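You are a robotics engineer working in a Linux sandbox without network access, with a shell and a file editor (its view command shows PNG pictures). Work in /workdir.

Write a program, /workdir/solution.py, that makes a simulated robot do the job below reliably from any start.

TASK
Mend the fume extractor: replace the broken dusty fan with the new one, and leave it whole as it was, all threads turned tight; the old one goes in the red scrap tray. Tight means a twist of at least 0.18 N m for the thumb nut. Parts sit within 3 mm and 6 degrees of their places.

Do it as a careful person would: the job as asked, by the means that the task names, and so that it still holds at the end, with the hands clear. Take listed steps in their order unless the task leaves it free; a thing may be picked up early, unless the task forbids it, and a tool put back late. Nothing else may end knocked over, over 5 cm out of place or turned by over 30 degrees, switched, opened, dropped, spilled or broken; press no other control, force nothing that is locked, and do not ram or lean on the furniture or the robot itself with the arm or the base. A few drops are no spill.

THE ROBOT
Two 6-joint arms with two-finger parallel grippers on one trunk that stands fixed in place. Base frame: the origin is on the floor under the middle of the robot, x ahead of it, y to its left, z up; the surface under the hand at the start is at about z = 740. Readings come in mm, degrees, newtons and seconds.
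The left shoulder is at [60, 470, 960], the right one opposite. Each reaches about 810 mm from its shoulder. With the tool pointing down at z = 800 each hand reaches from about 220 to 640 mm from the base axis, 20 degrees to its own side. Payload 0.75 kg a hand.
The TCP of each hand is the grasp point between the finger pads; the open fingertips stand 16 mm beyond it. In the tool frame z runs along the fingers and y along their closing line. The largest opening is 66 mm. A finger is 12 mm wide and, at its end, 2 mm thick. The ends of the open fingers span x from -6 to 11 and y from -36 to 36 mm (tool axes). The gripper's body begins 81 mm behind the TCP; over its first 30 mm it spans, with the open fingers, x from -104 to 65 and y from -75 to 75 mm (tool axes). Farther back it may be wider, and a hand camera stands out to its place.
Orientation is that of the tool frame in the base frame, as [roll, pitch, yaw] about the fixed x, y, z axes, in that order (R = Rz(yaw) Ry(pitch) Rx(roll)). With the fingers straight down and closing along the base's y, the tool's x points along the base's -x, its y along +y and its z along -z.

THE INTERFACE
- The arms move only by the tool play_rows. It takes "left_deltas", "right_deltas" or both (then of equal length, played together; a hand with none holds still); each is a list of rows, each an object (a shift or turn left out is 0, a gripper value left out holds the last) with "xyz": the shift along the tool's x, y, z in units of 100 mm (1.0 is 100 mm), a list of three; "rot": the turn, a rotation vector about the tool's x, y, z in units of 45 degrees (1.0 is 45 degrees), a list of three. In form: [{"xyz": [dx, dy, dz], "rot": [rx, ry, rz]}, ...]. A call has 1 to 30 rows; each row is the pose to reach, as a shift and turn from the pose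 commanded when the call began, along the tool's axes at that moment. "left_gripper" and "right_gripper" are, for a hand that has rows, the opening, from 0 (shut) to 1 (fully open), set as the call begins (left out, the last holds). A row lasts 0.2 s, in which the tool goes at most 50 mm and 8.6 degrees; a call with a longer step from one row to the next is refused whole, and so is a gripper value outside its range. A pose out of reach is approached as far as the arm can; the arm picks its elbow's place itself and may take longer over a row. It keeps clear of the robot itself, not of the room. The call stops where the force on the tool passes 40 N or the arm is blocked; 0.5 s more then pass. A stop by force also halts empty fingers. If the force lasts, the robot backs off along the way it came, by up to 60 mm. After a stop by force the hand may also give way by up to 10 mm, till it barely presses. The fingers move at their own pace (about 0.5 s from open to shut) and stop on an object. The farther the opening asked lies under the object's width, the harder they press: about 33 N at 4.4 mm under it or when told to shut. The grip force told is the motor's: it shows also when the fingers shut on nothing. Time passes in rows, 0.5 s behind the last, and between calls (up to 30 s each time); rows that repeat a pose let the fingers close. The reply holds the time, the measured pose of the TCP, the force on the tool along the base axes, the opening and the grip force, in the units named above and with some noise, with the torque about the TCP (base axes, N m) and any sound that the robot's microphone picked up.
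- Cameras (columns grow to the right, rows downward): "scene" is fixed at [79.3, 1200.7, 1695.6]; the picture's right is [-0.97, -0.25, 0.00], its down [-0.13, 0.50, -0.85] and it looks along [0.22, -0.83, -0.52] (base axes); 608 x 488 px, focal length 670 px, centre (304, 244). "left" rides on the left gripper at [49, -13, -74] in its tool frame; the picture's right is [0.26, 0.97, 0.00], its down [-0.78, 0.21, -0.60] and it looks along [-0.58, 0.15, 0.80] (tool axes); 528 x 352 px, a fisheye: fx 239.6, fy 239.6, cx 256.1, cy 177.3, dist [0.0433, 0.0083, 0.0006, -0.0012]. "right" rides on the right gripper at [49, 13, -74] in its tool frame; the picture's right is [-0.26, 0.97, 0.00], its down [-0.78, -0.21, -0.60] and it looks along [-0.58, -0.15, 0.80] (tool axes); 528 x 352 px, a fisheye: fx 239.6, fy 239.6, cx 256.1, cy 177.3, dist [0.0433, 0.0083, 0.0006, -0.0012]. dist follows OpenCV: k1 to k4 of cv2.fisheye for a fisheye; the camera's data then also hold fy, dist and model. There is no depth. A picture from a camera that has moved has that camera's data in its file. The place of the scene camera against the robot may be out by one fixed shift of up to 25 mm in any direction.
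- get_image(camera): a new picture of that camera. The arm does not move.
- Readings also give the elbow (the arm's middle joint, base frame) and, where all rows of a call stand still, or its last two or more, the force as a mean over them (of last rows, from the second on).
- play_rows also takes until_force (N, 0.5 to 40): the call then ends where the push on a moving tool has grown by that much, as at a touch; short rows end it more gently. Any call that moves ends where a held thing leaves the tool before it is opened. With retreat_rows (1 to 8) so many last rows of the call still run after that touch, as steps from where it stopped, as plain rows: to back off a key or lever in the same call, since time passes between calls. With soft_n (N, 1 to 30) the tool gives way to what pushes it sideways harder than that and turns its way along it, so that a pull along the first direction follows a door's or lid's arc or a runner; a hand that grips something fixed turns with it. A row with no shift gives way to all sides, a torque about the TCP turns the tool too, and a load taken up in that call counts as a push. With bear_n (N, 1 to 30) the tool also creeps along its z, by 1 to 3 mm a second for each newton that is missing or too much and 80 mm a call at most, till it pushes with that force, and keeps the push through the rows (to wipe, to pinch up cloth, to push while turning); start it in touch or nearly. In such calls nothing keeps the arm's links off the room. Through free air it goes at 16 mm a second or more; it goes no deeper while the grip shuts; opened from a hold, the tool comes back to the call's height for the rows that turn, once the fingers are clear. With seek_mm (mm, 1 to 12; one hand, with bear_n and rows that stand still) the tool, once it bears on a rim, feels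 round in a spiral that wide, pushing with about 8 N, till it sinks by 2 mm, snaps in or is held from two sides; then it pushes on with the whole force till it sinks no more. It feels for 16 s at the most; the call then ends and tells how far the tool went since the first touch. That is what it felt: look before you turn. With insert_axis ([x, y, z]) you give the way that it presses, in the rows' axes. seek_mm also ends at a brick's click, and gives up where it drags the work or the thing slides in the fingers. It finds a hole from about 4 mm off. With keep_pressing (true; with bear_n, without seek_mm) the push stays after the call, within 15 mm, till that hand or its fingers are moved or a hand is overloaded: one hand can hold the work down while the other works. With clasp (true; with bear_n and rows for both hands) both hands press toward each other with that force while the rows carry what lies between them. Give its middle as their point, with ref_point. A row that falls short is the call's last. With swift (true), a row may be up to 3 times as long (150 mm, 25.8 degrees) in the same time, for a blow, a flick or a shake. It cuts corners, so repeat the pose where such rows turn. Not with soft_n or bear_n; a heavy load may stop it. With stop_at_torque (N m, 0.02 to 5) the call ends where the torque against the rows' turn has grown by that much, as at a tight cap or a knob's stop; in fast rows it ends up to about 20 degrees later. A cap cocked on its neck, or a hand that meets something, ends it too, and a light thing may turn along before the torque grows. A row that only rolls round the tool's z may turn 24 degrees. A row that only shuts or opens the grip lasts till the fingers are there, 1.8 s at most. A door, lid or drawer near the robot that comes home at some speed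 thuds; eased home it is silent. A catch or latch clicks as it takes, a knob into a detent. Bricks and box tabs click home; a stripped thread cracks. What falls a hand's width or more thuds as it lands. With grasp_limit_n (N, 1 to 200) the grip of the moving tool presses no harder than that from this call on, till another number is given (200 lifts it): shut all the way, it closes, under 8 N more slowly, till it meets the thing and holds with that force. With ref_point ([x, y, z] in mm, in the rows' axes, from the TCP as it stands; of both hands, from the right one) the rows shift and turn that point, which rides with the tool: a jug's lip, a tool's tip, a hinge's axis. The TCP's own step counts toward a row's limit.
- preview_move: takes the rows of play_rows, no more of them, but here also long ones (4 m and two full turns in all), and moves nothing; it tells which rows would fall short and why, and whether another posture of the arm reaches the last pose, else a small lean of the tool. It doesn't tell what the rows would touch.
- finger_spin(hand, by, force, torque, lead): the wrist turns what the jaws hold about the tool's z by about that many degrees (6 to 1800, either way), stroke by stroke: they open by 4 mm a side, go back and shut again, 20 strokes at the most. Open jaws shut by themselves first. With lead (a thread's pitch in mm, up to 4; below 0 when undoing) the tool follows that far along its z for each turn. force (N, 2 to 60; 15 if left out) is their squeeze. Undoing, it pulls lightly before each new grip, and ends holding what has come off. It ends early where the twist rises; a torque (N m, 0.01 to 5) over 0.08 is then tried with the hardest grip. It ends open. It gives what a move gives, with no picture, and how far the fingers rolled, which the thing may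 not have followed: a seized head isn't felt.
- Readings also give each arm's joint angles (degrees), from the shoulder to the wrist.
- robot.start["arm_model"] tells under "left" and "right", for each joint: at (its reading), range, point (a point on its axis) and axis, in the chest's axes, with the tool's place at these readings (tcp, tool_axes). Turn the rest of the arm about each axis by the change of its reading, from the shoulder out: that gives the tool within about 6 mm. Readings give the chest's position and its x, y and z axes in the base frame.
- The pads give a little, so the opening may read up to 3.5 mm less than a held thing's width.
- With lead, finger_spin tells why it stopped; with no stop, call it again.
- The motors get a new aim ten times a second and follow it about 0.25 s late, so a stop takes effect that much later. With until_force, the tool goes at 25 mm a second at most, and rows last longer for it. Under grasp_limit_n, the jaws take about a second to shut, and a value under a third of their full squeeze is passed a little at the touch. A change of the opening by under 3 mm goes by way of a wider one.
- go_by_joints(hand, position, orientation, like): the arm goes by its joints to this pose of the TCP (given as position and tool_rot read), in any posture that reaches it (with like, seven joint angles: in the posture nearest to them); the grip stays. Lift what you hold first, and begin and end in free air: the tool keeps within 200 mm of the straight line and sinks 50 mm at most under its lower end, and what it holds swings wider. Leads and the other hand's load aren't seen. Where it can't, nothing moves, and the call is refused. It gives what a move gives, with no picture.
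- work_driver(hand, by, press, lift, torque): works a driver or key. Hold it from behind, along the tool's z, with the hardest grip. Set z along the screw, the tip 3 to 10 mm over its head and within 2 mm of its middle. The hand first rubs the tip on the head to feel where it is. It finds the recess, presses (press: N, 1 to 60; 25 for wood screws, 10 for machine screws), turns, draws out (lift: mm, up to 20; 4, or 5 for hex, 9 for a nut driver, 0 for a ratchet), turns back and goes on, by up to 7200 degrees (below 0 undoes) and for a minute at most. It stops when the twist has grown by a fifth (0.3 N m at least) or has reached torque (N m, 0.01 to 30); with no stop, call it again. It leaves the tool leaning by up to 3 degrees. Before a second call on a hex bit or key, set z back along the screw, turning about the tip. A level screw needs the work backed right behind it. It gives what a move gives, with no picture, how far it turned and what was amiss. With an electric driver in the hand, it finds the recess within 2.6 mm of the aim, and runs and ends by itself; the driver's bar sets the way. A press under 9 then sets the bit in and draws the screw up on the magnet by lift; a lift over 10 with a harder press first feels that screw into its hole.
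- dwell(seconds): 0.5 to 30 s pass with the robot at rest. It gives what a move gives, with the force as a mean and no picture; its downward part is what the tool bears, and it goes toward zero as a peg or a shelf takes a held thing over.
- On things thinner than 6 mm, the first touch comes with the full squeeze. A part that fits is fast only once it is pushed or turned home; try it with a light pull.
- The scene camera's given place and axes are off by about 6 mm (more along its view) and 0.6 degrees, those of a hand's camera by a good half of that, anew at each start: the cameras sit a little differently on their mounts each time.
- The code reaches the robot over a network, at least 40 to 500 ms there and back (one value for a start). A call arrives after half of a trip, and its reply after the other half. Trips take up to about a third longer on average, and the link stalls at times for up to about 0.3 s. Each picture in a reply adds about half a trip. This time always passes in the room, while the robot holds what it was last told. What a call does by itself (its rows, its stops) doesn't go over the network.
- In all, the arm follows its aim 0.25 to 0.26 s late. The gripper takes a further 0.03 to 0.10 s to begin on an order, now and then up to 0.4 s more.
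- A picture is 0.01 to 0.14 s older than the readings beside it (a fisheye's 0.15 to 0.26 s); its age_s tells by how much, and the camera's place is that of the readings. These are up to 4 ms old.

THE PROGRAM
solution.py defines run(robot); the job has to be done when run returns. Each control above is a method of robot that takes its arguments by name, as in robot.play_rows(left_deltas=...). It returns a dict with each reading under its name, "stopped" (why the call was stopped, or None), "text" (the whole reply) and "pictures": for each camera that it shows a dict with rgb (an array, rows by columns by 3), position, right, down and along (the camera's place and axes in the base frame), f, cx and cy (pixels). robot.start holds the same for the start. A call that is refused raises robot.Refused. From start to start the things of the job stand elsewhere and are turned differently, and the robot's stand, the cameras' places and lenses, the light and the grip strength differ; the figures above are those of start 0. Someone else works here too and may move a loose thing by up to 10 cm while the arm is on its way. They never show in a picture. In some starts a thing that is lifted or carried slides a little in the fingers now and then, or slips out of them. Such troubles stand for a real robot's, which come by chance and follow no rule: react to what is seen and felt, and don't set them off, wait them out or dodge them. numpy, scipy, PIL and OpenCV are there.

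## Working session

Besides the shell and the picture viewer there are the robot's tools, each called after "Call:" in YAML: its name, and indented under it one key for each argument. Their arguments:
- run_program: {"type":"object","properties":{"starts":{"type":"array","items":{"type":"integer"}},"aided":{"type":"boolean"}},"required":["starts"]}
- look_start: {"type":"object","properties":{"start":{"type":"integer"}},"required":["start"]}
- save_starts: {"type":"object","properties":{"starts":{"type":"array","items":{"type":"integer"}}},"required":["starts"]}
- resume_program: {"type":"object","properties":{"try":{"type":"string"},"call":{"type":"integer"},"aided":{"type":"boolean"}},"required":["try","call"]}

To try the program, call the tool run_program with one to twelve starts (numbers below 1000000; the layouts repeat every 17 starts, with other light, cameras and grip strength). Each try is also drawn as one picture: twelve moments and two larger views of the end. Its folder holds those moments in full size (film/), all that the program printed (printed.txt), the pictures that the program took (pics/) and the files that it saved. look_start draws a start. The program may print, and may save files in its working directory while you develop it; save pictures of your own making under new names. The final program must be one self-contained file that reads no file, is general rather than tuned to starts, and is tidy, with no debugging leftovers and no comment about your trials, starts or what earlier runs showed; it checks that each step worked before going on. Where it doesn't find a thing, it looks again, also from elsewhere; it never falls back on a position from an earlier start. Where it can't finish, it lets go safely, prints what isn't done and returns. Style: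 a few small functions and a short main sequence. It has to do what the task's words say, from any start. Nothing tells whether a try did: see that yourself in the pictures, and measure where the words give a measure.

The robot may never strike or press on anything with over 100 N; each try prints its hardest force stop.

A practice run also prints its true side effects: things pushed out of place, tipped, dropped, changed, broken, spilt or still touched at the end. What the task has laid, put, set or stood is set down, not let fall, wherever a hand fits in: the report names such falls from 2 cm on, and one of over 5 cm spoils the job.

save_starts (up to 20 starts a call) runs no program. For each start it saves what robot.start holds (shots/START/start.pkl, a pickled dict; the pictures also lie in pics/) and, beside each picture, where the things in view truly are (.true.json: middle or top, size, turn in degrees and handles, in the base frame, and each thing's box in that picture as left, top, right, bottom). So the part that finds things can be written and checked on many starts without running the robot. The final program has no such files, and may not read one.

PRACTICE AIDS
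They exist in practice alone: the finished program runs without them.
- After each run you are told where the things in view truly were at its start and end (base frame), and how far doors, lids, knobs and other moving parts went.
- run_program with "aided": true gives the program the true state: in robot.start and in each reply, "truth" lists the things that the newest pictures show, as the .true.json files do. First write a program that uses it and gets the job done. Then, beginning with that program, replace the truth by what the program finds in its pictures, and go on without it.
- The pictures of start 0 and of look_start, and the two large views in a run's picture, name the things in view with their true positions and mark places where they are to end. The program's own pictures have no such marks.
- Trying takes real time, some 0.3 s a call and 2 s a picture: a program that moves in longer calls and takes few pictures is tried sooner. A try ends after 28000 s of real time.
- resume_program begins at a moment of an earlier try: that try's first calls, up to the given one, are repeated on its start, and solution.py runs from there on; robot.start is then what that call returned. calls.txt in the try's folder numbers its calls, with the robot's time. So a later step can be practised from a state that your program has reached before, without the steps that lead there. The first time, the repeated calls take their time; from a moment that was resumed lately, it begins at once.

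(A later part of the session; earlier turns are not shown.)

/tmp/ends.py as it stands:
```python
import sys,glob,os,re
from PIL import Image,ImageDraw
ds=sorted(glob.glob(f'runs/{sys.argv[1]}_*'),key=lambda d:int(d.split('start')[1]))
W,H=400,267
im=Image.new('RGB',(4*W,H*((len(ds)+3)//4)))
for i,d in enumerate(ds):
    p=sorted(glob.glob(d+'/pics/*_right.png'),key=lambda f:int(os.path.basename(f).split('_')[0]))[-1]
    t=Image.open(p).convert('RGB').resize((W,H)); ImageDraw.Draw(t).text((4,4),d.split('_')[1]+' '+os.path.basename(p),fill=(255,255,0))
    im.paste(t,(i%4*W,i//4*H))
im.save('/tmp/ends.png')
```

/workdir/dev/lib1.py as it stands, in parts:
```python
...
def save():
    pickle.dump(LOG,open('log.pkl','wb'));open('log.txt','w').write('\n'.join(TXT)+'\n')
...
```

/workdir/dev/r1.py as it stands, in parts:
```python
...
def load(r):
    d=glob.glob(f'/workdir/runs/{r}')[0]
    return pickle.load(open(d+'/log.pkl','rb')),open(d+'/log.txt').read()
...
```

Call:
run_program:
  starts: [240,241,242,243,244,245,246,247,248,249]

```text
start 240: the program ran to its end; ended at 1191 s after 796 calls; force stops 0; side effects: none; picture: runs/061_start240/film.png
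truly, at the start (base frame, mm): extractor housing middle [565.0, -243.0, 789.0], turned -95.0 degrees; new fan middle [380.0, -409.0, 758.0], turned 162.0 degrees; carbon filter middle [565.0, -243.0, 805.0], turned -95.0 degrees; extractor grille middle [565.0, -243.0, 828.0], turned -95.0 degrees; thumb nut middle [570.0, -181.0, 829.0], turned -95.0 degrees; thumb nut middle [560.0, -304.0, 829.0], turned -95.0 degrees; scrap top [482.0, -3.0, 744.0], turned -84.0 degrees; red scrap tray middle [482.0, -3.0, 755.0], turned -84.0 degrees
truly, at the end (base frame, mm): extractor housing middle [565.0, -243.0, 789.0], turned -97.0 degrees; new fan middle [565.0, -243.0, 772.0], turned 173.0 degrees; carbon filter middle [565.0, -243.0, 805.0], turned -97.0 degrees; extractor grille middle [565.0, -243.0, 828.0], turned -97.0 degrees; thumb nut middle [573.0, -182.0, 829.0], turned -123.0 degrees; thumb nut middle [557.0, -305.0, 829.0], turned -129.0 degrees; broken dusty fan middle [484.0, -2.0, 762.0], turned -84.0 degrees; scrap top [483.0, -2.0, 744.0], turned -85.0 degrees; yellow plug middle [484.0, 460.0, 746.0], turned -90.0 degrees; green plug middle [484.0, 346.0, 746.0], turned -90.0 degrees
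A thumb nut is tight, at 0.40 N m.
A thumb nut is tight, at 0.27 N m.
The extractor is mended.

start 241: the program ran to its end; ended at 1564 s after 848 calls; force stops 0; side effects: none; picture: runs/061_start241/film.png
truly, at the start (base frame, mm): extractor housing middle [294.0, -76.0, 789.0], turned -36.0 degrees; new fan middle [495.0, -62.0, 758.0], turned 90.0 degrees; carbon filter middle [294.0, -76.0, 805.0], turned -36.0 degrees; extractor grille middle [294.0, -76.0, 828.0], turned -36.0 degrees; thumb nut middle [244.0, -39.0, 829.0], turned -36.0 degrees; thumb nut middle [344.0, -113.0, 829.0], turned -36.0 degrees; scrap top [489.0, 250.0, 744.0], turned -70.0 degrees; red scrap tray middle [489.0, 250.0, 755.0], turned -70.0 degrees; leaflet middle [713.0, 46.0, 873.0], turned -88.0 degrees
truly, at the end (base frame, mm): extractor housing middle [293.0, -79.0, 789.0], turned -36.0 degrees; new fan middle [294.0, -79.0, 772.0], turned 143.0 degrees; carbon filter middle [294.0, -79.0, 805.0], turned -36.0 degrees; extractor grille middle [294.0, -80.0, 828.0], turned -36.0 degrees; thumb nut middle [243.0, -43.0, 829.0], turned -85.0 degrees; thumb nut middle [343.0, -116.0, 829.0], turned -66.0 degrees; broken dusty fan middle [492.0, 254.0, 762.0], turned 19.0 degrees; scrap top [489.0, 250.0, 744.0], turned -70.0 degrees; green plug middle [384.0, 496.0, 746.0], turned -90.0 degrees; red scrap tray middle [489.0, 250.0, 755.0], turned -70.0 degrees
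Setback: the filter slipped out of the fingers.
A thumb nut is tight, at 0.38 N m.
A thumb nut is tight, at 0.38 N m.
The extractor is mended.

start 242: the program ran to its end; ended at 1557 s after 869 calls; force stops 0; side effects: none; picture: runs/061_start242/film.png
truly, at the start (base frame, mm): extractor housing middle [354.0, -84.0, 789.0], turned -167.0 degrees; new fan middle [431.0, -341.0, 758.0], turned -123.0 degrees; carbon filter middle [354.0, -84.0, 805.0], turned -167.0 degrees; extractor grille middle [354.0, -84.0, 828.0], turned -167.0 degrees; thumb nut middle [415.0, -70.0, 829.0], turned -167.0 degrees; thumb nut middle [294.0, -98.0, 829.0], turned -167.0 degrees; scrap top [329.0, 158.0, 744.0], turned -93.0 degrees; red scrap tray middle [329.0, 158.0, 755.0], turned -93.0 degrees; leaflet middle [675.0, 59.0, 873.0], turned -78.0 degrees; safety goggles middle [730.0, -468.0, 777.0], turned -105.0 degrees; green plug middle [384.0, 496.0, 746.0], turned -90.0 degrees
truly, at the end (base frame, mm): extractor housing middle [353.0, -86.0, 789.0], turned -166.0 degrees; carbon filter middle [354.0, -86.0, 805.0], turned -166.0 degrees; extractor grille middle [354.0, -85.0, 828.0], turned -166.0 degrees; thumb nut middle [414.0, -70.0, 829.0], turned 159.0 degrees; thumb nut middle [293.0, -101.0, 829.0], turned 152.0 degrees; broken dusty fan middle [336.0, 156.0, 762.0], turned 177.0 degrees; scrap top [329.0, 158.0, 744.0], turned -93.0 degrees; green plug middle [384.0, 496.0, 746.0], turned -90.0 degrees; red scrap tray middle [329.0, 158.0, 755.0], turned -93.0 degrees
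Setback: the hand did not get to the filter.
A thumb nut is tight, at 0.34 N m.
A thumb nut is tight, at 0.41 N m.
The extractor is mended.

start 243: the program ran to its end; ended at 1456 s after 923 calls; force stops 0; side effects: none; picture: runs/061_start243/film.png
truly, at the start (base frame, mm): extractor housing middle [439.0, -120.0, 789.0], turned -66.0 degrees; new fan middle [412.0, -284.0, 758.0], turned -67.0 degrees; carbon filter middle [439.0, -120.0, 805.0], turned -66.0 degrees; extractor grille middle [439.0, -120.0, 828.0], turned -66.0 degrees; thumb nut middle [414.0, -63.0, 829.0], turned -66.0 degrees; thumb nut middle [465.0, -177.0, 829.0], turned -66.0 degrees; scrap top [384.0, 115.0, 744.0], turned -106.0 degrees; red scrap tray middle [384.0, 115.0, 755.0], turned -106.0 degrees; leaflet middle [705.0, -178.0, 873.0], turned -94.0 degrees
truly, at the end (base frame, mm): extractor housing middle [437.0, -122.0, 789.0], turned -67.0 degrees; carbon filter middle [437.0, -123.0, 805.0], turned -67.0 degrees; extractor grille middle [438.0, -122.0, 828.0], turned -67.0 degrees; thumb nut middle [413.0, -65.0, 829.0], turned -99.0 degrees; thumb nut middle [461.0, -179.0, 829.0], turned -99.0 degrees; broken dusty fan middle [385.0, 117.0, 762.0], turned -15.0 degrees; scrap top [384.0, 115.0, 744.0], turned -106.0 degrees; yellow plug middle [434.0, 460.0, 746.0], turned -90.0 degrees; green plug middle [434.0, 346.0, 746.0], turned -90.0 degrees
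A thumb nut is tight, at 0.37 N m.
A thumb nut is tight, at 0.36 N m.
The extractor is mended.

start 244: the program ran to its end; ended at 1241 s after 784 calls; force stops 0; side effects: none; picture: runs/061_start244/film.png
truly, at the start (base frame, mm): extractor housing middle [297.0, -221.0, 789.0], turned -96.0 degrees; new fan middle [259.0, -406.0, 758.0], turned -165.0 degrees; carbon filter middle [297.0, -221.0, 805.0], turned -96.0 degrees; extractor grille middle [297.0, -221.0, 828.0], turned -96.0 degrees; thumb nut middle [303.0, -159.0, 829.0], turned -96.0 degrees; thumb nut middle [291.0, -282.0, 829.0], turned -96.0 degrees; scrap top [326.0, 75.0, 744.0], turned -71.0 degrees; red scrap tray middle [326.0, 75.0, 755.0], turned -71.0 degrees; leaflet middle [600.0, -263.0, 873.0], turned -85.0 degrees; green plug middle [384.0, 346.0, 746.0], turned -90.0 degrees
truly, at the end (base frame, mm): extractor housing middle [294.0, -223.0, 789.0], turned -94.0 degrees; new fan middle [295.0, -223.0, 772.0], turned -94.0 degrees; carbon filter middle [295.0, -223.0, 805.0], turned -94.0 degrees; extractor grille middle [295.0, -222.0, 828.0], turned -94.0 degrees; thumb nut middle [298.0, -161.0, 829.0], turned -128.0 degrees; thumb nut middle [290.0, -285.0, 829.0], turned -112.0 degrees; broken dusty fan middle [328.0, 76.0, 762.0], turned -70.0 degrees; scrap top [326.0, 75.0, 744.0], turned -71.0 degrees; yellow plug middle [384.0, 460.0, 746.0], turned -90.0 degrees; green plug middle [384.0, 346.0, 746.0], turned -90.0 degrees; leaflet middle [600.0, -263.0, 873.0], turned -85.0 degrees
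Setback: the hand did not get to the old fan.
A thumb nut is tight, at 0.41 N m.
A thumb nut is tight, at 0.36 N m.
The extractor is mended.

start 245: the program ran to its end; ended at 1460 s after 826 calls; force stops 0; side effects: none; picture: runs/061_start245/film.png
truly, at the start (base frame, mm): extractor housing middle [457.0, -153.0, 789.0], turned -95.0 degrees; new fan middle [367.0, -418.0, 758.0], turned 4.0 degrees; carbon filter middle [457.0, -153.0, 805.0], turned -95.0 degrees; extractor grille middle [457.0, -153.0, 828.0], turned -95.0 degrees; thumb nut middle [462.0, -91.0, 829.0], turned -95.0 degrees; thumb nut middle [451.0, -214.0, 829.0], turned -95.0 degrees; scrap top [320.0, 37.0, 744.0], turned -58.0 degrees; red scrap tray middle [320.0, 37.0, 755.0], turned -58.0 degrees; green plug middle [384.0, 346.0, 746.0], turned -90.0 degrees
truly, at the end (base frame, mm): extractor housing middle [456.0, -152.0, 789.0], turned -97.0 degrees; new fan middle [456.0, -153.0, 772.0], turned -7.0 degrees; carbon filter middle [456.0, -153.0, 805.0], turned -97.0 degrees; extractor grille middle [457.0, -153.0, 828.0], turned -97.0 degrees; thumb nut middle [463.0, -91.0, 829.0], turned -144.0 degrees; thumb nut middle [449.0, -214.0, 829.0], turned -137.0 degrees; broken dusty fan middle [323.0, 39.0, 762.0], turned -58.0 degrees; scrap top [320.0, 38.0, 744.0], turned -58.0 degrees; yellow plug middle [384.0, 460.0, 746.0], turned -90.0 degrees; green plug middle [384.0, 346.0, 746.0], turned -90.0 degrees
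A thumb nut is tight, at 0.36 N m.
Setback: the thumb nut is not where it was.
A thumb nut is tight, at 0.28 N m.
The extractor is mended.

start 246: the program ran to its end; ended at 1309 s after 794 calls; force stops 0; side effects: none; picture: runs/061_start246/film.png
truly, at the start (base frame, mm): extractor housing middle [324.0, -239.0, 789.0], turned -69.0 degrees; new fan middle [477.0, -376.0, 758.0], turned -55.0 degrees; carbon filter middle [324.0, -239.0, 805.0], turned -69.0 degrees; extractor grille middle [324.0, -239.0, 828.0], turned -69.0 degrees; thumb nut middle [302.0, -182.0, 829.0], turned -69.0 degrees; thumb nut middle [347.0, -297.0, 829.0], turned -69.0 degrees; scrap top [303.0, -35.0, 744.0], turned -91.0 degrees; red scrap tray middle [303.0, -35.0, 755.0], turned -91.0 degrees; leaflet middle [651.0, -72.0, 873.0], turned -85.0 degrees; safety goggles middle [680.0, -618.0, 777.0], turned -105.0 degrees; green plug middle [334.0, 346.0, 746.0], turned -90.0 degrees
truly, at the end (base frame, mm): extractor housing middle [322.0, -241.0, 789.0], turned -70.0 degrees; new fan middle [322.0, -240.0, 772.0], turned 20.0 degrees; carbon filter middle [322.0, -240.0, 805.0], turned -70.0 degrees; extractor grille middle [322.0, -241.0, 828.0], turned -70.0 degrees; thumb nut middle [301.0, -182.0, 829.0], turned -94.0 degrees; thumb nut middle [343.0, -299.0, 829.0], turned -103.0 degrees; broken dusty fan middle [303.0, -32.0, 762.0], turned -90.0 degrees; scrap top [303.0, -35.0, 744.0], turned -90.0 degrees; yellow plug middle [334.0, 460.0, 746.0], turned -90.0 degrees; green plug middle [334.0, 346.0, 746.0], turned -90.0 degrees
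Setback: the new fan is not where it was.
A thumb nut is tight, at 0.35 N m.
A thumb nut is tight, at 0.24 N m.
The extractor is mended.

start 247: the program ran to its end; ended at 1377 s after 791 calls; force stops 0; side effects: none; picture: runs/061_start247/film.png
truly, at the start (base frame, mm): extractor housing middle [391.0, -60.0, 789.0], turned -75.0 degrees; new fan middle [522.0, -307.0, 758.0], turned -161.0 degrees; carbon filter middle [391.0, -60.0, 805.0], turned -75.0 degrees; extractor grille middle [391.0, -60.0, 828.0], turned -75.0 degrees; thumb nut middle [375.0, 0.0, 829.0], turned -75.0 degrees; thumb nut middle [407.0, -119.0, 829.0], turned -75.0 degrees; scrap top [395.0, 143.0, 744.0], turned -66.0 degrees; red scrap tray middle [395.0, 143.0, 755.0], turned -66.0 degrees; green plug middle [434.0, 446.0, 746.0], turned -90.0 degrees; leaflet middle [716.0, -21.0, 873.0], turned -94.0 degrees
truly, at the end (base frame, mm): extractor housing middle [390.0, -60.0, 789.0], turned -74.0 degrees; carbon filter middle [391.0, -60.0, 805.0], turned -74.0 degrees; extractor grille middle [391.0, -61.0, 828.0], turned -74.0 degrees; thumb nut middle [373.0, -1.0, 829.0], turned -97.0 degrees; thumb nut middle [408.0, -120.0, 829.0], turned -141.0 degrees; broken dusty fan middle [394.0, 142.0, 762.0], turned -66.0 degrees; scrap top [395.0, 143.0, 744.0], turned -66.0 degrees; yellow plug middle [434.0, 560.0, 746.0], turned -90.0 degrees; red scrap tray middle [395.0, 143.0, 755.0], turned -66.0 degrees
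A thumb nut is tight, at 0.40 N m.
A thumb nut is tight, at 0.36 N m.
The extractor is mended.

start 248: the program ran to its end; ended at 1378 s after 843 calls; force stops 0; side effects: none; picture: runs/061_start248/film.png
truly, at the start (base frame, mm): extractor housing middle [448.0, -128.0, 789.0], turned -130.0 degrees; new fan middle [478.0, -425.0, 758.0], turned -59.0 degrees; carbon filter middle [448.0, -128.0, 805.0], turned -130.0 degrees; extractor grille middle [448.0, -128.0, 828.0], turned -130.0 degrees; thumb nut middle [488.0, -81.0, 829.0], turned -130.0 degrees; thumb nut middle [408.0, -176.0, 829.0], turned -130.0 degrees; scrap top [441.0, 95.0, 744.0], turned -111.0 degrees; red scrap tray middle [441.0, 95.0, 755.0], turned -111.0 degrees; leaflet middle [746.0, -284.0, 873.0], turned -88.0 degrees; green plug middle [434.0, 346.0, 746.0], turned -90.0 degrees
truly, at the end (base frame, mm): extractor housing middle [444.0, -128.0, 789.0], turned -131.0 degrees; carbon filter middle [444.0, -128.0, 805.0], turned -131.0 degrees; extractor grille middle [445.0, -127.0, 828.0], turned -131.0 degrees; thumb nut middle [486.0, -82.0, 829.0], turned -167.0 degrees; thumb nut middle [403.0, -175.0, 829.0], turned -167.0 degrees; broken dusty fan middle [440.0, 96.0, 762.0], turned -111.0 degrees; scrap top [441.0, 95.0, 744.0], turned -111.0 degrees
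A thumb nut is tight, at 0.37 N m.
A thumb nut is tight, at 0.43 N m.
The extractor is mended.

start 249: the program ran to its end; ended at 1292 s after 849 calls; force stops 0; side effects: none; picture: runs/061_start249/film.png
truly, at the start (base frame, mm): extractor housing middle [396.0, -158.0, 789.0], turned -117.0 degrees; new fan middle [320.0, -370.0, 758.0], turned -52.0 degrees; carbon filter middle [396.0, -158.0, 805.0], turned -117.0 degrees; extractor grille middle [396.0, -158.0, 828.0], turned -117.0 degrees; thumb nut middle [424.0, -103.0, 829.0], turned -117.0 degrees; thumb nut middle [368.0, -213.0, 829.0], turned -117.0 degrees; scrap top [412.0, 91.0, 744.0], turned -95.0 degrees; red scrap tray middle [412.0, 91.0, 755.0], turned -95.0 degrees; green plug middle [434.0, 346.0, 746.0], turned -90.0 degrees
truly, at the end (base frame, mm): extractor housing middle [395.0, -159.0, 789.0], turned -116.0 degrees; carbon filter middle [394.0, -159.0, 805.0], turned -116.0 degrees; extractor grille middle [395.0, -159.0, 828.0], turned -116.0 degrees; thumb nut middle [422.0, -103.0, 829.0], turned -144.0 degrees; thumb nut middle [368.0, -214.0, 829.0], turned -134.0 degrees; broken dusty fan middle [407.0, 89.0, 762.0], turned -94.0 degrees; scrap top [412.0, 91.0, 744.0], turned -95.0 degrees; yellow plug middle [434.0, 460.0, 746.0], turned -90.0 degrees; green plug middle [434.0, 346.0, 746.0], turned -90.0 degrees
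A thumb nut is tight, at 0.37 N m.
A thumb nut is tight, at 0.34 N m.
The extractor is mended.
```

```bash
cd /workdir; cmp solution.py /tmp/final_061.py && echo same; python3 /tmp/ends.py 061; for d in runs/061_*; do echo "== $d"; cat $d/printed.txt | tail -8; done; ls runs/061_start242
```

```text
same
== runs/061_start240
A thumb nut is tight, at 0.40 N m.
A thumb nut is tight, at 0.27 N m.
The extractor is mended.
== runs/061_start241
Setback: the filter slipped out of the fingers.
A thumb nut is tight, at 0.38 N m.
A thumb nut is tight, at 0.38 N m.
The extractor is mended.
== runs/061_start242
Setback: the hand did not get to the filter.
A thumb nut is tight, at 0.34 N m.
A thumb nut is tight, at 0.41 N m.
The extractor is mended.
== runs/061_start243
A thumb nut is tight, at 0.37 N m.
A thumb nut is tight, at 0.36 N m.
The extractor is mended.
== runs/061_start244
Setback: the hand did not get to the old fan.
A thumb nut is tight, at 0.41 N m.
A thumb nut is tight, at 0.36 N m.
The extractor is mended.
== runs/061_start245
A thumb nut is tight, at 0.36 N m.
Setback: the thumb nut is not where it was.
A thumb nut is tight, at 0.28 N m.
The extractor is mended.
== runs/061_start246
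Setback: the new fan is not where it was.
A thumb nut is tight, at 0.35 N m.
A thumb nut is tight, at 0.24 N m.
The extractor is mended.
== runs/061_start247
A thumb nut is tight, at 0.40 N m.
A thumb nut is tight, at 0.36 N m.
The extractor is mended.
== runs/061_start248
A thumb nut is tight, at 0.37 N m.
A thumb nut is tight, at 0.43 N m.
The extractor is mended.
== runs/061_start249
A thumb nut is tight, at 0.37 N m.
A thumb nut is tight, at 0.34 N m.
The extractor is mended.
calls.txt
film
film.png
pics
printed.txt
solution.py
```

View /tmp/ends.png

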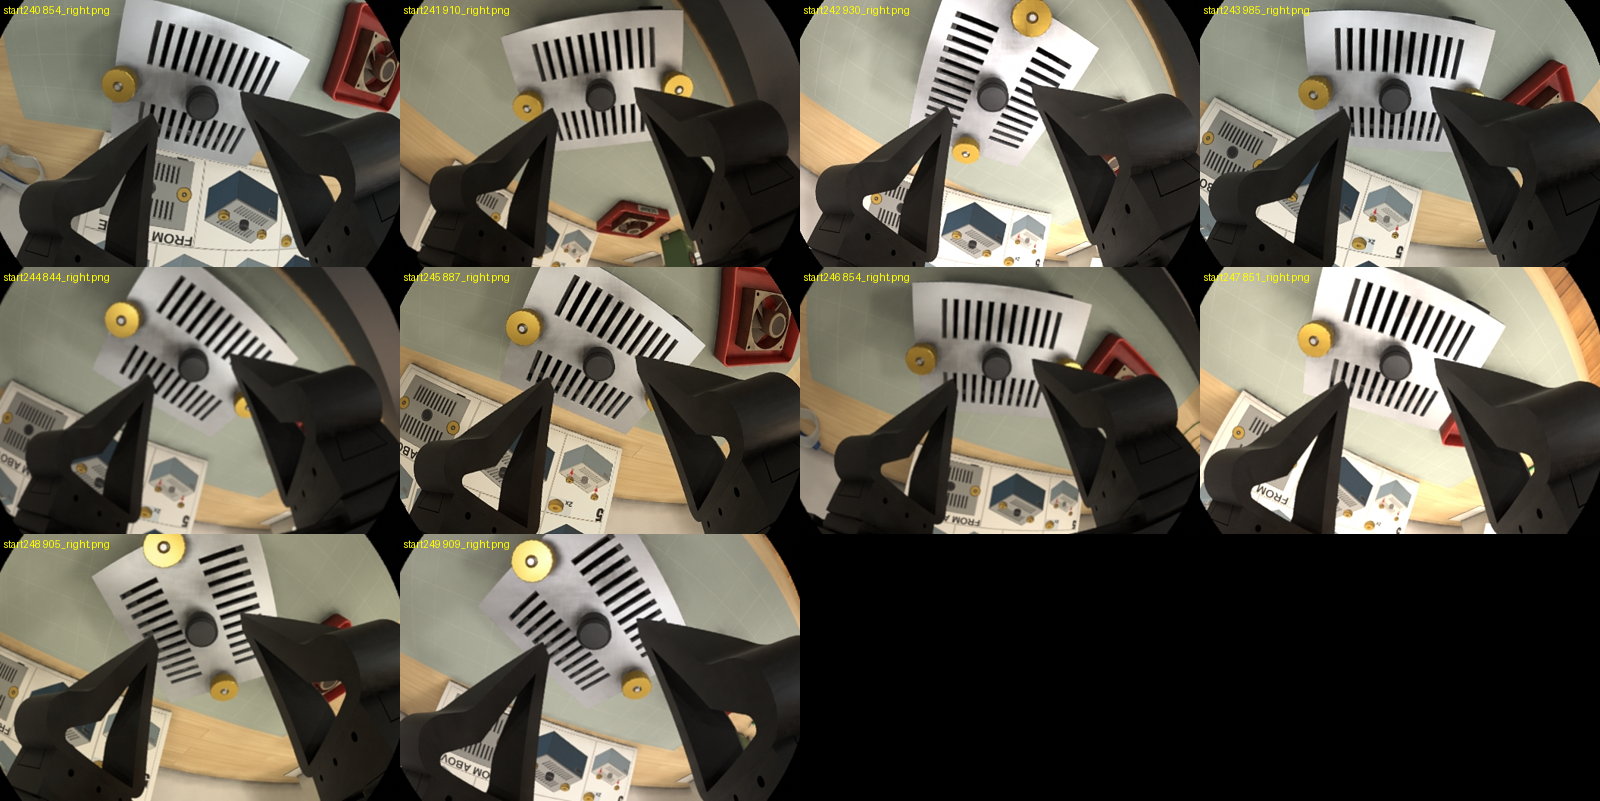

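```bash
cd /workdir; ls runs/061_start242/pics | grep png | wc -l; ls runs/061_start242/film; sed -n 1,12p runs/061_start242/calls.txt | cut -c1-200; grep -n "^def \|^class " solution.py | sed -n 1,200p | awk -F: '{printf "%s:%s  ", $1, $2} END {print ""}' | cut -c1-6000; sed -n '/^def run/,$p' solution.py
```

```text
165
00_0s.png
01_58s.png
02_100s.png
03_175s.png
04_251s.png
05_389s.png
06_540s.png
07_785s.png
08_920s.png
09_1132s.png
10_1322s.png
11_1557s.png
1 3.8 s go_by_joints
2 5.3 s go_by_joints
3 6.6 s dwell
4 7.0 s get_image
5 8.5 s dwell
6 8.8 s get_image
7 16.8 s play_rows
8 18.1 s dwell
9 18.5 s get_image
10 21.6 s play_rows
11 22.9 s dwell
12 23.3 s get_image
19:class Trouble(Exception)  25:def frame(R, p)  31:def turn(radians)  35:def rotvec(R)  39:def flat(x=0.0, y=0.0, z=0.0, yaw=0.0)  43:def pitch(angle)  47:def carry(T, points)  51:def up(T, height)  55:def yaw_of(T)  59:def tilt_of(T)  63:def angle_of(T)  67:def level(T)  71:def wrap(angle, period=360)  75:def apart(A, B)  82:def line(a, b, out, sign, n, side=0)  88:def box(w, h, sign, x=0, y=0, z=0, side=0, step=4)  97:def ring(r, sign, n, x=0, y=0, z=0, side=0)  103:def cylinder(r, *heights)  107:def outline(bodies, eye)  122:class Shape  182:def tipped(angle)  187:def lying_nut(tilt)  198:def fingers(opening)  221:def distances(T)  225:def peak(values)  229:class View  412:def room_map(views, z)  421:class Arm  618:class Thing  630:class Bench  645:def mirrored(arm, x, y, z)  650:def safe_pose(bench, T, thing=None)  656:def travel(bench, arm, T, within=3)  664:def viewpoint(arm, place, height, swing=0)  672:def stow(bench, arm)  683:def look_from(bench, arm, T)  688:def twins(bench, thing)  695:def sightings(bench, view, thing, places, swing=180, spread=np.inf)  704:def adopt(thing, poses)  711:def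 sight(bench, arm, thing, radius=15)  720:def shows_old_fan(view, T)  727:def confirm(bench, arm, thing, pose)  738:def search(bench, arm, thing)  757:def recover(bench, arm, thing)  774:def locate(bench, arm, thing)  790:def calibrate(bench, arm, thing)  813:def scan_room(bench, arm, lookouts)  821:def best_place(bench, thing, room, cost)  831:def parking_place(bench, arm, thing)  846:def hold_pose(shape, yaw, lean=0)  850:def hits_housing(bench, T, part)  860:def feasible(bench, arm, thing, place, grasp, stretch)  866:def plan(bench, arm, thing, goals)  881:def can_move(bench, arm, thing, goals)  887:def close_on(arm, thing, T)  900:def lift(bench, arm, thing)  911:def take(bench, arm, thing, goals)  926:def feel_load(arm)  940:def check_grasp(bench, arm, seat)  946:def lower(bench, arm, seat, entry=4, slack=6)  968:def let_go(arm)  973:def recheck(bench, arm, base)  991:def park(bench, arm, thing, spot)  999:def sits(thing, seat, slack)  1005:def put_in(bench, arm, thing, base, seats, entry, slack)  1018:def set_down(bench, arm)  1031:def free_hand(bench, arm)  1039:def slide(bench, arm, shift)  1061:def draw_near(bench, arm, blocked=None)  1080:def put_back(bench, arm)  1087:def on_extractor(bench, places)  1092:def brass_map(bench, views, nut)  1099:def best_rest(views, place, floors)  1115:def examine(bench, arm, nut, place)  1136:def find_nut(bench, arm, nut)  1151:def clearance(room, place)  1157:def find_bay(bench, arm)  1170:def set_upright(bench, arm, nut)  1195:def tip_over(bench, arm, rim, shape)  1213:def scoop_pose(side, rise, roll=90, back=0)  1218:def leaning_joints(arm, T)  1224:def lifted(arm, q)  1230:def open_side(bench, arm, fan)  1244:def scoop_start(side)  1248:def scoop_up(arm, side)  1258:def lay_down(arm, side, roll)  1266:def turn_over(bench,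 arm, fan)  1293:def nut_grasp(bench, arm, nut, roll)  1299:def reach_nut(bench, arm, nut)  1306:def stroke(bench, arm, nut, start, angle, **options)  1320:def nut_height(bench, nut)  1324:def unscrew(bench, arm, nut)  1335:def firm_up(bench, arm, nut)  1349:def tighten(bench, arm, nut)  1365:def survey(bench, arm)  1378:def set_aside(bench, arm, thing)  1386:def take_off(bench, arm, nut)  1392:def scrap(bench, arm, fan)  1415:def fit(bench, arm, thing)  1433:def persist(bench, step, *things)  1447:def give_up(bench)  1454:def run(robot)  
def run(robot):
    bench = Bench(robot)
    steps = [("find the parts", survey),
             *[("take off a thumb nut", take_off, nut) for nut in bench.nuts],
             *[(f"take off the {part.name}", set_aside, part) for part in (bench.grille, bench.filter)],
             ("put the old fan in the tray", scrap, bench.old_fan),
             *[(f"fit the {part.name}", fit, part) for part in (bench.new_fan, bench.filter, bench.grille)],
             *[(f"{step.__name__} a thumb nut", step, nut) for nut in bench.nuts for step in (fit, tighten)],
             ("leave the extractor in its place", put_back),
             ("draw the hand back", stow)]
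    for done, (name, *step) in enumerate(steps):
        try:
            persist(bench, *step)
        except bench.failures as trouble:
            give_up(bench)
            print(f"Could not {name}: {trouble}. Not done: {'; '.join(todo for todo, *_ in steps[done:])}.")
            return
    print("The extractor is mended.")
```

View /workdir/runs/061_start242/film.png

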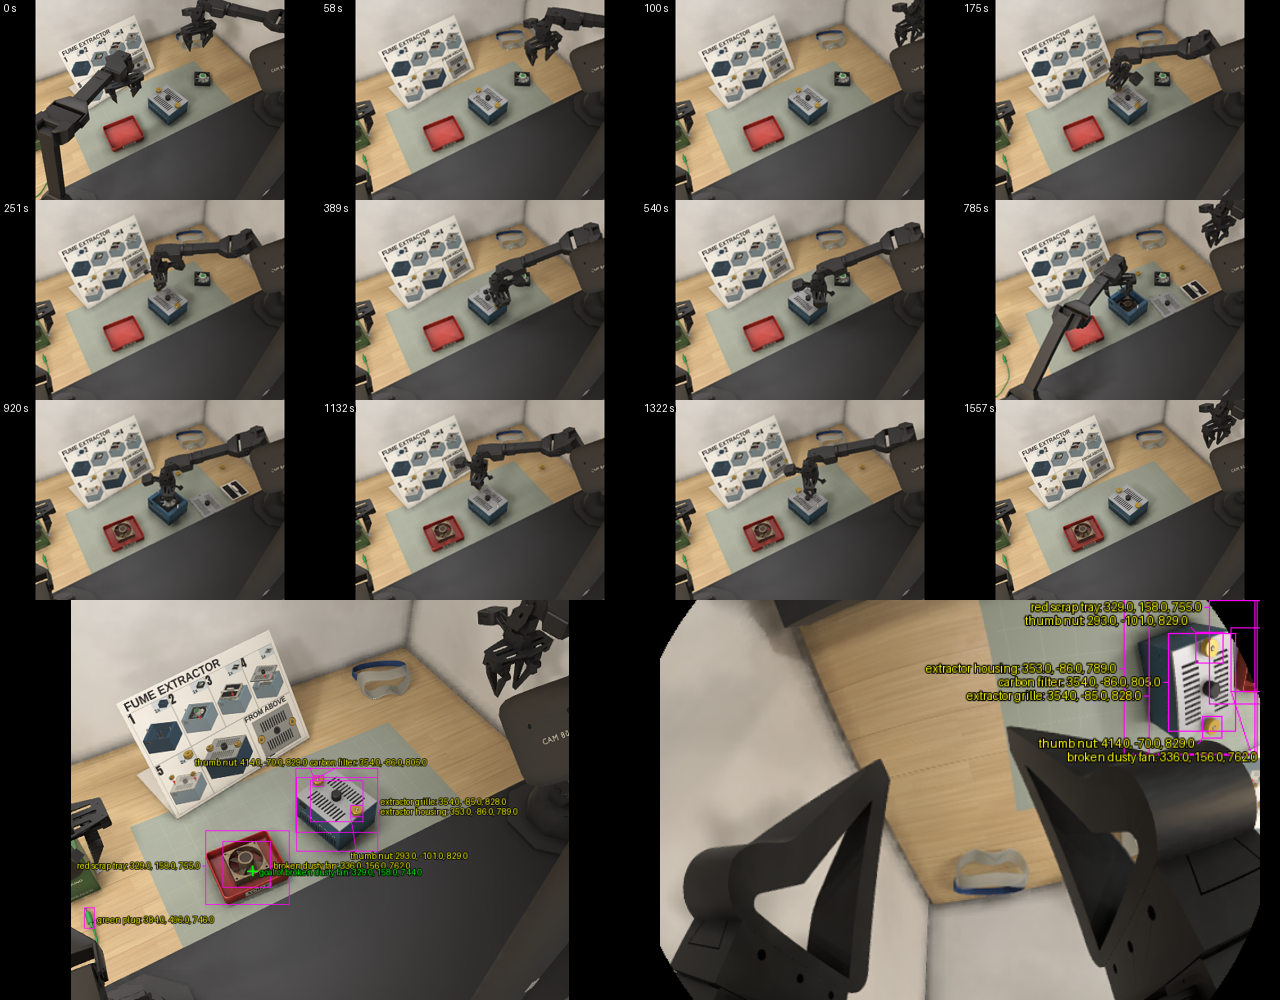

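```bash
cd /workdir; cat runs/061_start242/pics/$(ls runs/061_start242/pics | grep right.json | tail -1) | cut -c1-600; echo
cat > /tmp/seated.py <<'E'
import glob,os,json,numpy as np,cv2
from PIL import Image,ImageDraw
H={240:(565,-243),241:(293,-79),242:(353,-86),243:(437,-122),244:(294,-223),245:(456,-152),246:(322,-241),247:(390,-60),248:(444,-128),249:(395,-159)}
im=Image.new('RGB',(4*440,3*293))
for i,(s,(x,y)) in enumerate(H.items()):
    best=None
    for p in sorted(glob.glob(f'runs/061_start{s}/pics/*_right.png'),key=lambda f:int(os.path.basename(f).split('_')[0])):
        c=json.load(open(p[:-4]+'.json'))
        d=np.array([x,y,790.])-np.array(c['position'])
        v=np.array([d@np.array(c[k]) for k in('right','down','along')])
        if v[2]<30 or np.linalg.norm(d)>260: continue
        r=np.hypot(v[0],v[1]); th=np.arctan2(r,v[2])
        u=int(c['cx']+c['f']*th*v[0]/r); w=int(c['cy']+c['f']*th*v[1]/r)
        a=np.array(Image.open(p).convert('RGB'))
        if not(40<u<a.shape[1]-40 and 40<w<a.shape[0]-40): continue
        q=cv2.cvtColor(a[w-40:w+40,u-40:u+40],cv2.COLOR_RGB2HSV)
        g=((q[...,0]>45)&(q[...,0]<85)&(q[...,1]>90)&(q[...,2]>50)).sum()
        if g>60: best=p
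    if best:
        t=Image.open(best).convert('RGB').resize((440,293)); ImageDraw.Draw(t).text((4,4),f'{s} '+os.path.basename(best),fill=(255,255,0)); im.paste(t,(i%4*440,i//4*293))
    print(s,best)
im.save('/tmp/seated.png')
E
python3 /tmp/seated.py
```

```text
{"position": [310.4, -123.2, 955.9], "right": [-0.6735, 0.7387, -0.0291], "down": [0.5801, 0.5525, 0.5985], "along": [0.4581, 0.3862, -0.8006], "f": 239.6, "cx": 256.1, "cy": 177.3, "fy": 239.6, "dist": [0.0433, 0.0083, 0.0006, -0.0012], "model": "fisheye", "age_s": 0.178}

240 runs/061_start240/pics/513_right.png
241 runs/061_start241/pics/600_right.png
242 runs/061_start242/pics/583_right.png
243 runs/061_start243/pics/569_right.png
244 runs/061_start244/pics/535_right.png
245 runs/061_start245/pics/501_right.png
246 runs/061_start246/pics/529_right.png
247 runs/061_start247/pics/541_right.png
248 runs/061_start248/pics/559_right.png
249 runs/061_start249/pics/575_right.png
```

View /tmp/seated.png

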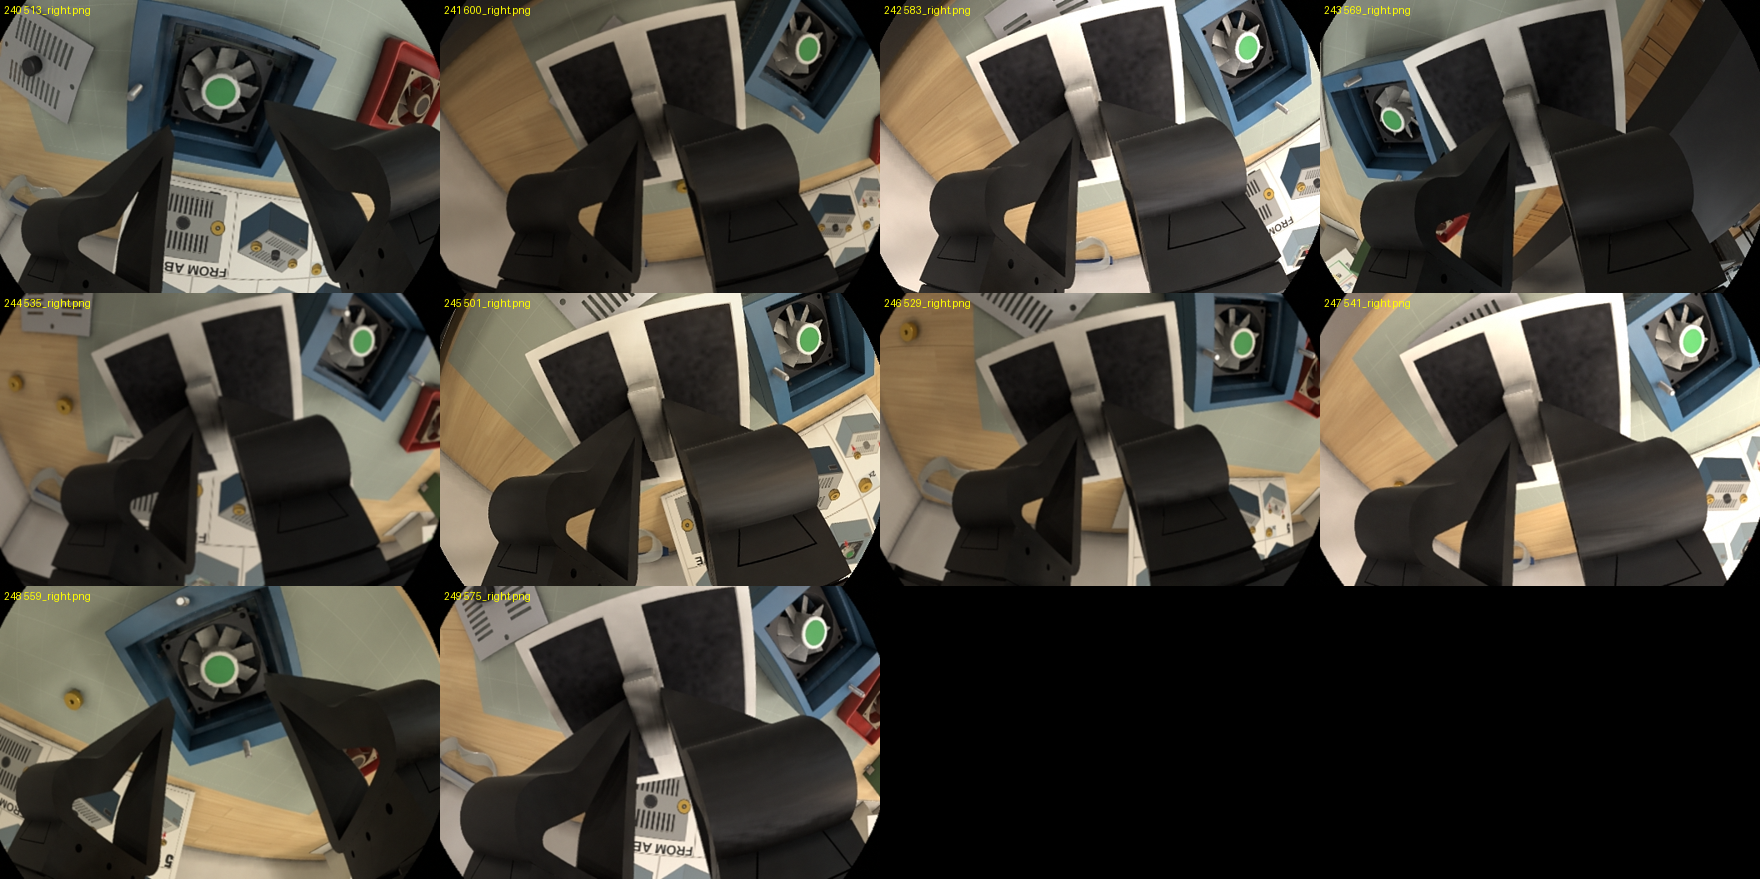

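Call:
run_program:
  starts: [250,251,252,253,254,255,256]

```text
start 250: the program ran to its end; ended at 1301 s after 819 calls; force stops 0; side effects: none; picture: runs/062_start250/film.png
truly, at the start (base frame, mm): extractor housing middle [404.0, -114.0, 789.0], turned -81.0 degrees; new fan middle [461.0, -306.0, 758.0], turned 113.0 degrees; carbon filter middle [404.0, -114.0, 805.0], turned -81.0 degrees; extractor grille middle [404.0, -114.0, 828.0], turned -81.0 degrees; thumb nut middle [394.0, -52.0, 829.0], turned -81.0 degrees; thumb nut middle [414.0, -175.0, 829.0], turned -81.0 degrees; scrap top [406.0, 99.0, 744.0], turned -96.0 degrees; red scrap tray middle [406.0, 99.0, 755.0], turned -96.0 degrees; green plug middle [434.0, 346.0, 746.0], turned -90.0 degrees; leaflet middle [731.0, -117.0, 873.0], turned -84.0 degrees
truly, at the end (base frame, mm): extractor housing middle [401.0, -116.0, 789.0], turned -80.0 degrees; carbon filter middle [401.0, -117.0, 805.0], turned -80.0 degrees; extractor grille middle [402.0, -117.0, 828.0], turned -80.0 degrees; thumb nut middle [391.0, -55.0, 829.0], turned -108.0 degrees; thumb nut middle [412.0, -177.0, 829.0], turned -114.0 degrees; broken dusty fan middle [408.0, 105.0, 762.0], turned -6.0 degrees; scrap top [406.0, 99.0, 744.0], turned -96.0 degrees; yellow plug middle [434.0, 460.0, 746.0], turned -90.0 degrees; green plug middle [434.0, 346.0, 746.0], turned -90.0 degrees
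A thumb nut is tight, at 0.39 N m.
A thumb nut is tight, at 0.33 N m.
The extractor is mended.

start 251: the program ran to its end; ended at 1485 s after 828 calls; force stops 0; side effects: none; picture: runs/062_start251/film.png
truly, at the start (base frame, mm): extractor housing middle [365.0, -137.0, 789.0], turned -68.0 degrees; new fan middle [488.0, -400.0, 758.0], turned -41.0 degrees; carbon filter middle [365.0, -137.0, 805.0], turned -68.0 degrees; extractor grille middle [365.0, -137.0, 828.0], turned -68.0 degrees; thumb nut middle [341.0, -79.0, 829.0], turned -68.0 degrees; thumb nut middle [388.0, -194.0, 829.0], turned -68.0 degrees; scrap top [456.0, 78.0, 744.0], turned -120.0 degrees; red scrap tray middle [456.0, 78.0, 755.0], turned -120.0 degrees
truly, at the end (base frame, mm): extractor housing middle [360.0, -140.0, 789.0], turned -70.0 degrees; new fan middle [361.0, -140.0, 772.0], turned 20.0 degrees; carbon filter middle [360.0, -140.0, 805.0], turned -70.0 degrees; extractor grille middle [361.0, -140.0, 828.0], turned -70.0 degrees; thumb nut middle [339.0, -82.0, 829.0], turned -66.0 degrees; thumb nut middle [381.0, -199.0, 829.0], turned -90.0 degrees; broken dusty fan middle [455.0, 77.0, 762.0], turned -31.0 degrees; scrap top [456.0, 78.0, 744.0], turned -120.0 degrees
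Setback: the grille slipped out of the fingers.
A thumb nut is tight, at 0.32 N m.
A thumb nut is tight, at 0.41 N m.
The extractor is mended.

start 252: the program ran to its end; ended at 1543 s after 984 calls; force stops 0; side effects: none; picture: runs/062_start252/film.png
truly, at the start (base frame, mm): extractor housing middle [500.0, -86.0, 789.0], turned -92.0 degrees; new fan middle [397.0, -340.0, 758.0], turned 73.0 degrees; carbon filter middle [500.0, -86.0, 805.0], turned -92.0 degrees; extractor grille middle [500.0, -86.0, 828.0], turned -92.0 degrees; thumb nut middle [502.0, -24.0, 829.0], turned -92.0 degrees; thumb nut middle [498.0, -148.0, 829.0], turned -92.0 degrees; scrap top [493.0, 142.0, 744.0], turned -91.0 degrees; red scrap tray middle [493.0, 142.0, 755.0], turned -91.0 degrees; leaflet middle [700.0, -110.0, 873.0], turned -83.0 degrees
truly, at the end (base frame, mm): extractor housing middle [498.0, -87.0, 789.0], turned -91.0 degrees; carbon filter middle [497.0, -86.0, 805.0], turned -91.0 degrees; extractor grille middle [497.0, -86.0, 828.0], turned -91.0 degrees; thumb nut middle [499.0, -25.0, 829.0], turned 156.0 degrees; thumb nut middle [496.0, -149.0, 829.0], turned -119.0 degrees; broken dusty fan middle [492.0, 143.0, 762.0], turned -1.0 degrees; scrap top [493.0, 142.0, 744.0], turned -91.0 degrees
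Setback: the thumb nut slipped out of the fingers.
Setback: the old fan slipped out of the fingers.
A thumb nut is tight, at 0.47 N m.
A thumb nut is tight, at 0.37 N m.
The extractor is mended.

start 253: the program ran to its end; ended at 1572 s after 871 calls; force stops 0; side effects: none; picture: runs/062_start253/film.png
truly, at the start (base frame, mm): extractor housing middle [457.0, -225.0, 789.0], turned -79.0 degrees; new fan middle [406.0, -412.0, 758.0], turned -25.0 degrees; carbon filter middle [457.0, -225.0, 805.0], turned -79.0 degrees; extractor grille middle [457.0, -225.0, 828.0], turned -79.0 degrees; thumb nut middle [445.0, -164.0, 829.0], turned -79.0 degrees; thumb nut middle [468.0, -286.0, 829.0], turned -79.0 degrees; scrap top [455.0, 125.0, 744.0], turned -73.0 degrees; red scrap tray middle [455.0, 125.0, 755.0], turned -73.0 degrees; green plug middle [484.0, 346.0, 746.0], turned -90.0 degrees
truly, at the end (base frame, mm): extractor housing middle [452.0, -225.0, 789.0], turned -78.0 degrees; carbon filter middle [452.0, -224.0, 805.0], turned -78.0 degrees; extractor grille middle [452.0, -225.0, 828.0], turned -78.0 degrees; thumb nut middle [440.0, -164.0, 829.0], turned -89.0 degrees; thumb nut middle [465.0, -286.0, 829.0], turned -110.0 degrees; broken dusty fan middle [455.0, 126.0, 762.0], turned -72.0 degrees; scrap top [455.0, 125.0, 744.0], turned -73.0 degrees
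A thumb nut is tight, at 0.37 N m.
Setback: the thumb nut slipped out of the fingers.
A thumb nut is tight, at 0.33 N m.
The extractor is mended.

start 254: the program ran to its end; ended at 1262 s after 795 calls; force stops 0; side effects: none; picture: runs/062_start254/film.png
truly, at the start (base frame, mm): extractor housing middle [320.0, -270.0, 789.0], turned -48.0 degrees; new fan middle [400.0, -507.0, 758.0], turned -71.0 degrees; carbon filter middle [320.0, -270.0, 805.0], turned -48.0 degrees; extractor grille middle [320.0, -270.0, 828.0], turned -48.0 degrees; thumb nut middle [278.0, -224.0, 829.0], turned -48.0 degrees; thumb nut middle [361.0, -316.0, 829.0], turned -48.0 degrees; scrap top [318.0, -29.0, 744.0], turned 57.0 degrees; yellow plug middle [334.0, 410.0, 746.0], turned -90.0 degrees; wiring chart middle [644.0, 590.0, 906.0], turned -90.0 degrees; green plug middle [334.0, 296.0, 746.0], turned -90.0 degrees
truly, at the end (base frame, mm): extractor housing middle [316.0, -271.0, 789.0], turned -46.0 degrees; carbon filter middle [316.0, -272.0, 805.0], turned -46.0 degrees; extractor grille middle [316.0, -272.0, 828.0], turned -46.0 degrees; thumb nut middle [273.0, -227.0, 829.0], turned -81.0 degrees; thumb nut middle [359.0, -316.0, 829.0], turned -78.0 degrees; broken dusty fan middle [318.0, -29.0, 762.0], turned -33.0 degrees; scrap top [318.0, -29.0, 744.0], turned 57.0 degrees; yellow plug middle [334.0, 410.0, 746.0], turned -90.0 degrees; green plug middle [334.0, 296.0, 746.0], turned -90.0 degrees; wiring chart middle [644.0, 590.0, 906.0], turned -90.0 degrees
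A thumb nut is tight, at 0.34 N m.
A thumb nut is tight, at 0.46 N m.
The extractor is mended.

start 255: the program ran to its end; ended at 1376 s after 893 calls; force stops 0; side effects: none; picture: runs/062_start255/film.png
truly, at the start (base frame, mm): extractor housing middle [449.0, -167.0, 789.0], turned -81.0 degrees; new fan middle [275.0, -235.0, 758.0], turned 161.0 degrees; carbon filter middle [449.0, -167.0, 805.0], turned -81.0 degrees; extractor grille middle [449.0, -167.0, 828.0], turned -81.0 degrees; thumb nut middle [439.0, -105.0, 829.0], turned -81.0 degrees; thumb nut middle [458.0, -228.0, 829.0], turned -81.0 degrees; scrap top [375.0, 46.0, 744.0], turned -95.0 degrees; red scrap tray middle [375.0, 46.0, 755.0], turned -95.0 degrees; leaflet middle [657.0, -20.0, 873.0], turned -97.0 degrees; green plug middle [384.0, 396.0, 746.0], turned -90.0 degrees
truly, at the end (base frame, mm): extractor housing middle [441.0, -168.0, 789.0], turned -75.0 degrees; new fan middle [441.0, -168.0, 772.0], turned -165.0 degrees; carbon filter middle [442.0, -167.0, 805.0], turned -75.0 degrees; extractor grille middle [442.0, -168.0, 828.0], turned -75.0 degrees; thumb nut middle [425.0, -108.0, 829.0], turned -98.0 degrees; thumb nut middle [457.0, -228.0, 829.0], turned -110.0 degrees; broken dusty fan middle [375.0, 50.0, 762.0], turned -96.0 degrees; scrap top [375.0, 47.0, 744.0], turned -95.0 degrees; green plug middle [384.0, 396.0, 746.0], turned -90.0 degrees; yellow plug middle [384.0, 510.0, 746.0], turned -90.0 degrees
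A thumb nut is tight, at 0.32 N m.
Setback: the right hand was stopped: the pose is out of reach.
Setback: the right hand was stopped: the pose is out of reach.
A thumb nut is tight, at 0.25 N m.
The extractor is mended.

start 256: the program ran to its end; ended at 1517 s after 913 calls; force stops 0; side effects: none; picture: runs/062_start256/film.png
truly, at the start (base frame, mm): extractor housing middle [323.0, -176.0, 789.0], turned -64.0 degrees; new fan middle [471.0, -381.0, 758.0], turned 13.0 degrees; carbon filter middle [323.0, -176.0, 805.0], turned -64.0 degrees; extractor grille middle [323.0, -176.0, 828.0], turned -64.0 degrees; thumb nut middle [296.0, -120.0, 829.0], turned -64.0 degrees; thumb nut middle [350.0, -232.0, 829.0], turned -64.0 degrees; scrap top [408.0, 173.0, 744.0], turned -68.0 degrees; red scrap tray middle [408.0, 173.0, 755.0], turned -68.0 degrees; leaflet middle [643.0, -118.0, 873.0], turned -90.0 degrees
truly, at the end (base frame, mm): extractor housing middle [322.0, -180.0, 789.0], turned -66.0 degrees; carbon filter middle [322.0, -179.0, 805.0], turned -66.0 degrees; extractor grille middle [322.0, -180.0, 828.0], turned -66.0 degrees; thumb nut middle [297.0, -123.0, 829.0], turned -138.0 degrees; thumb nut middle [347.0, -236.0, 829.0], turned -102.0 degrees; broken dusty fan middle [407.0, 175.0, 762.0], turned -68.0 degrees; scrap top [408.0, 173.0, 744.0], turned -68.0 degrees; red scrap tray middle [408.0, 173.0, 755.0], turned -68.0 degrees
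A thumb nut is tight, at 0.36 N m.
Setback: the fingers missed the thumb nut.
A thumb nut is tight, at 0.42 N m.
The extractor is mended.
```

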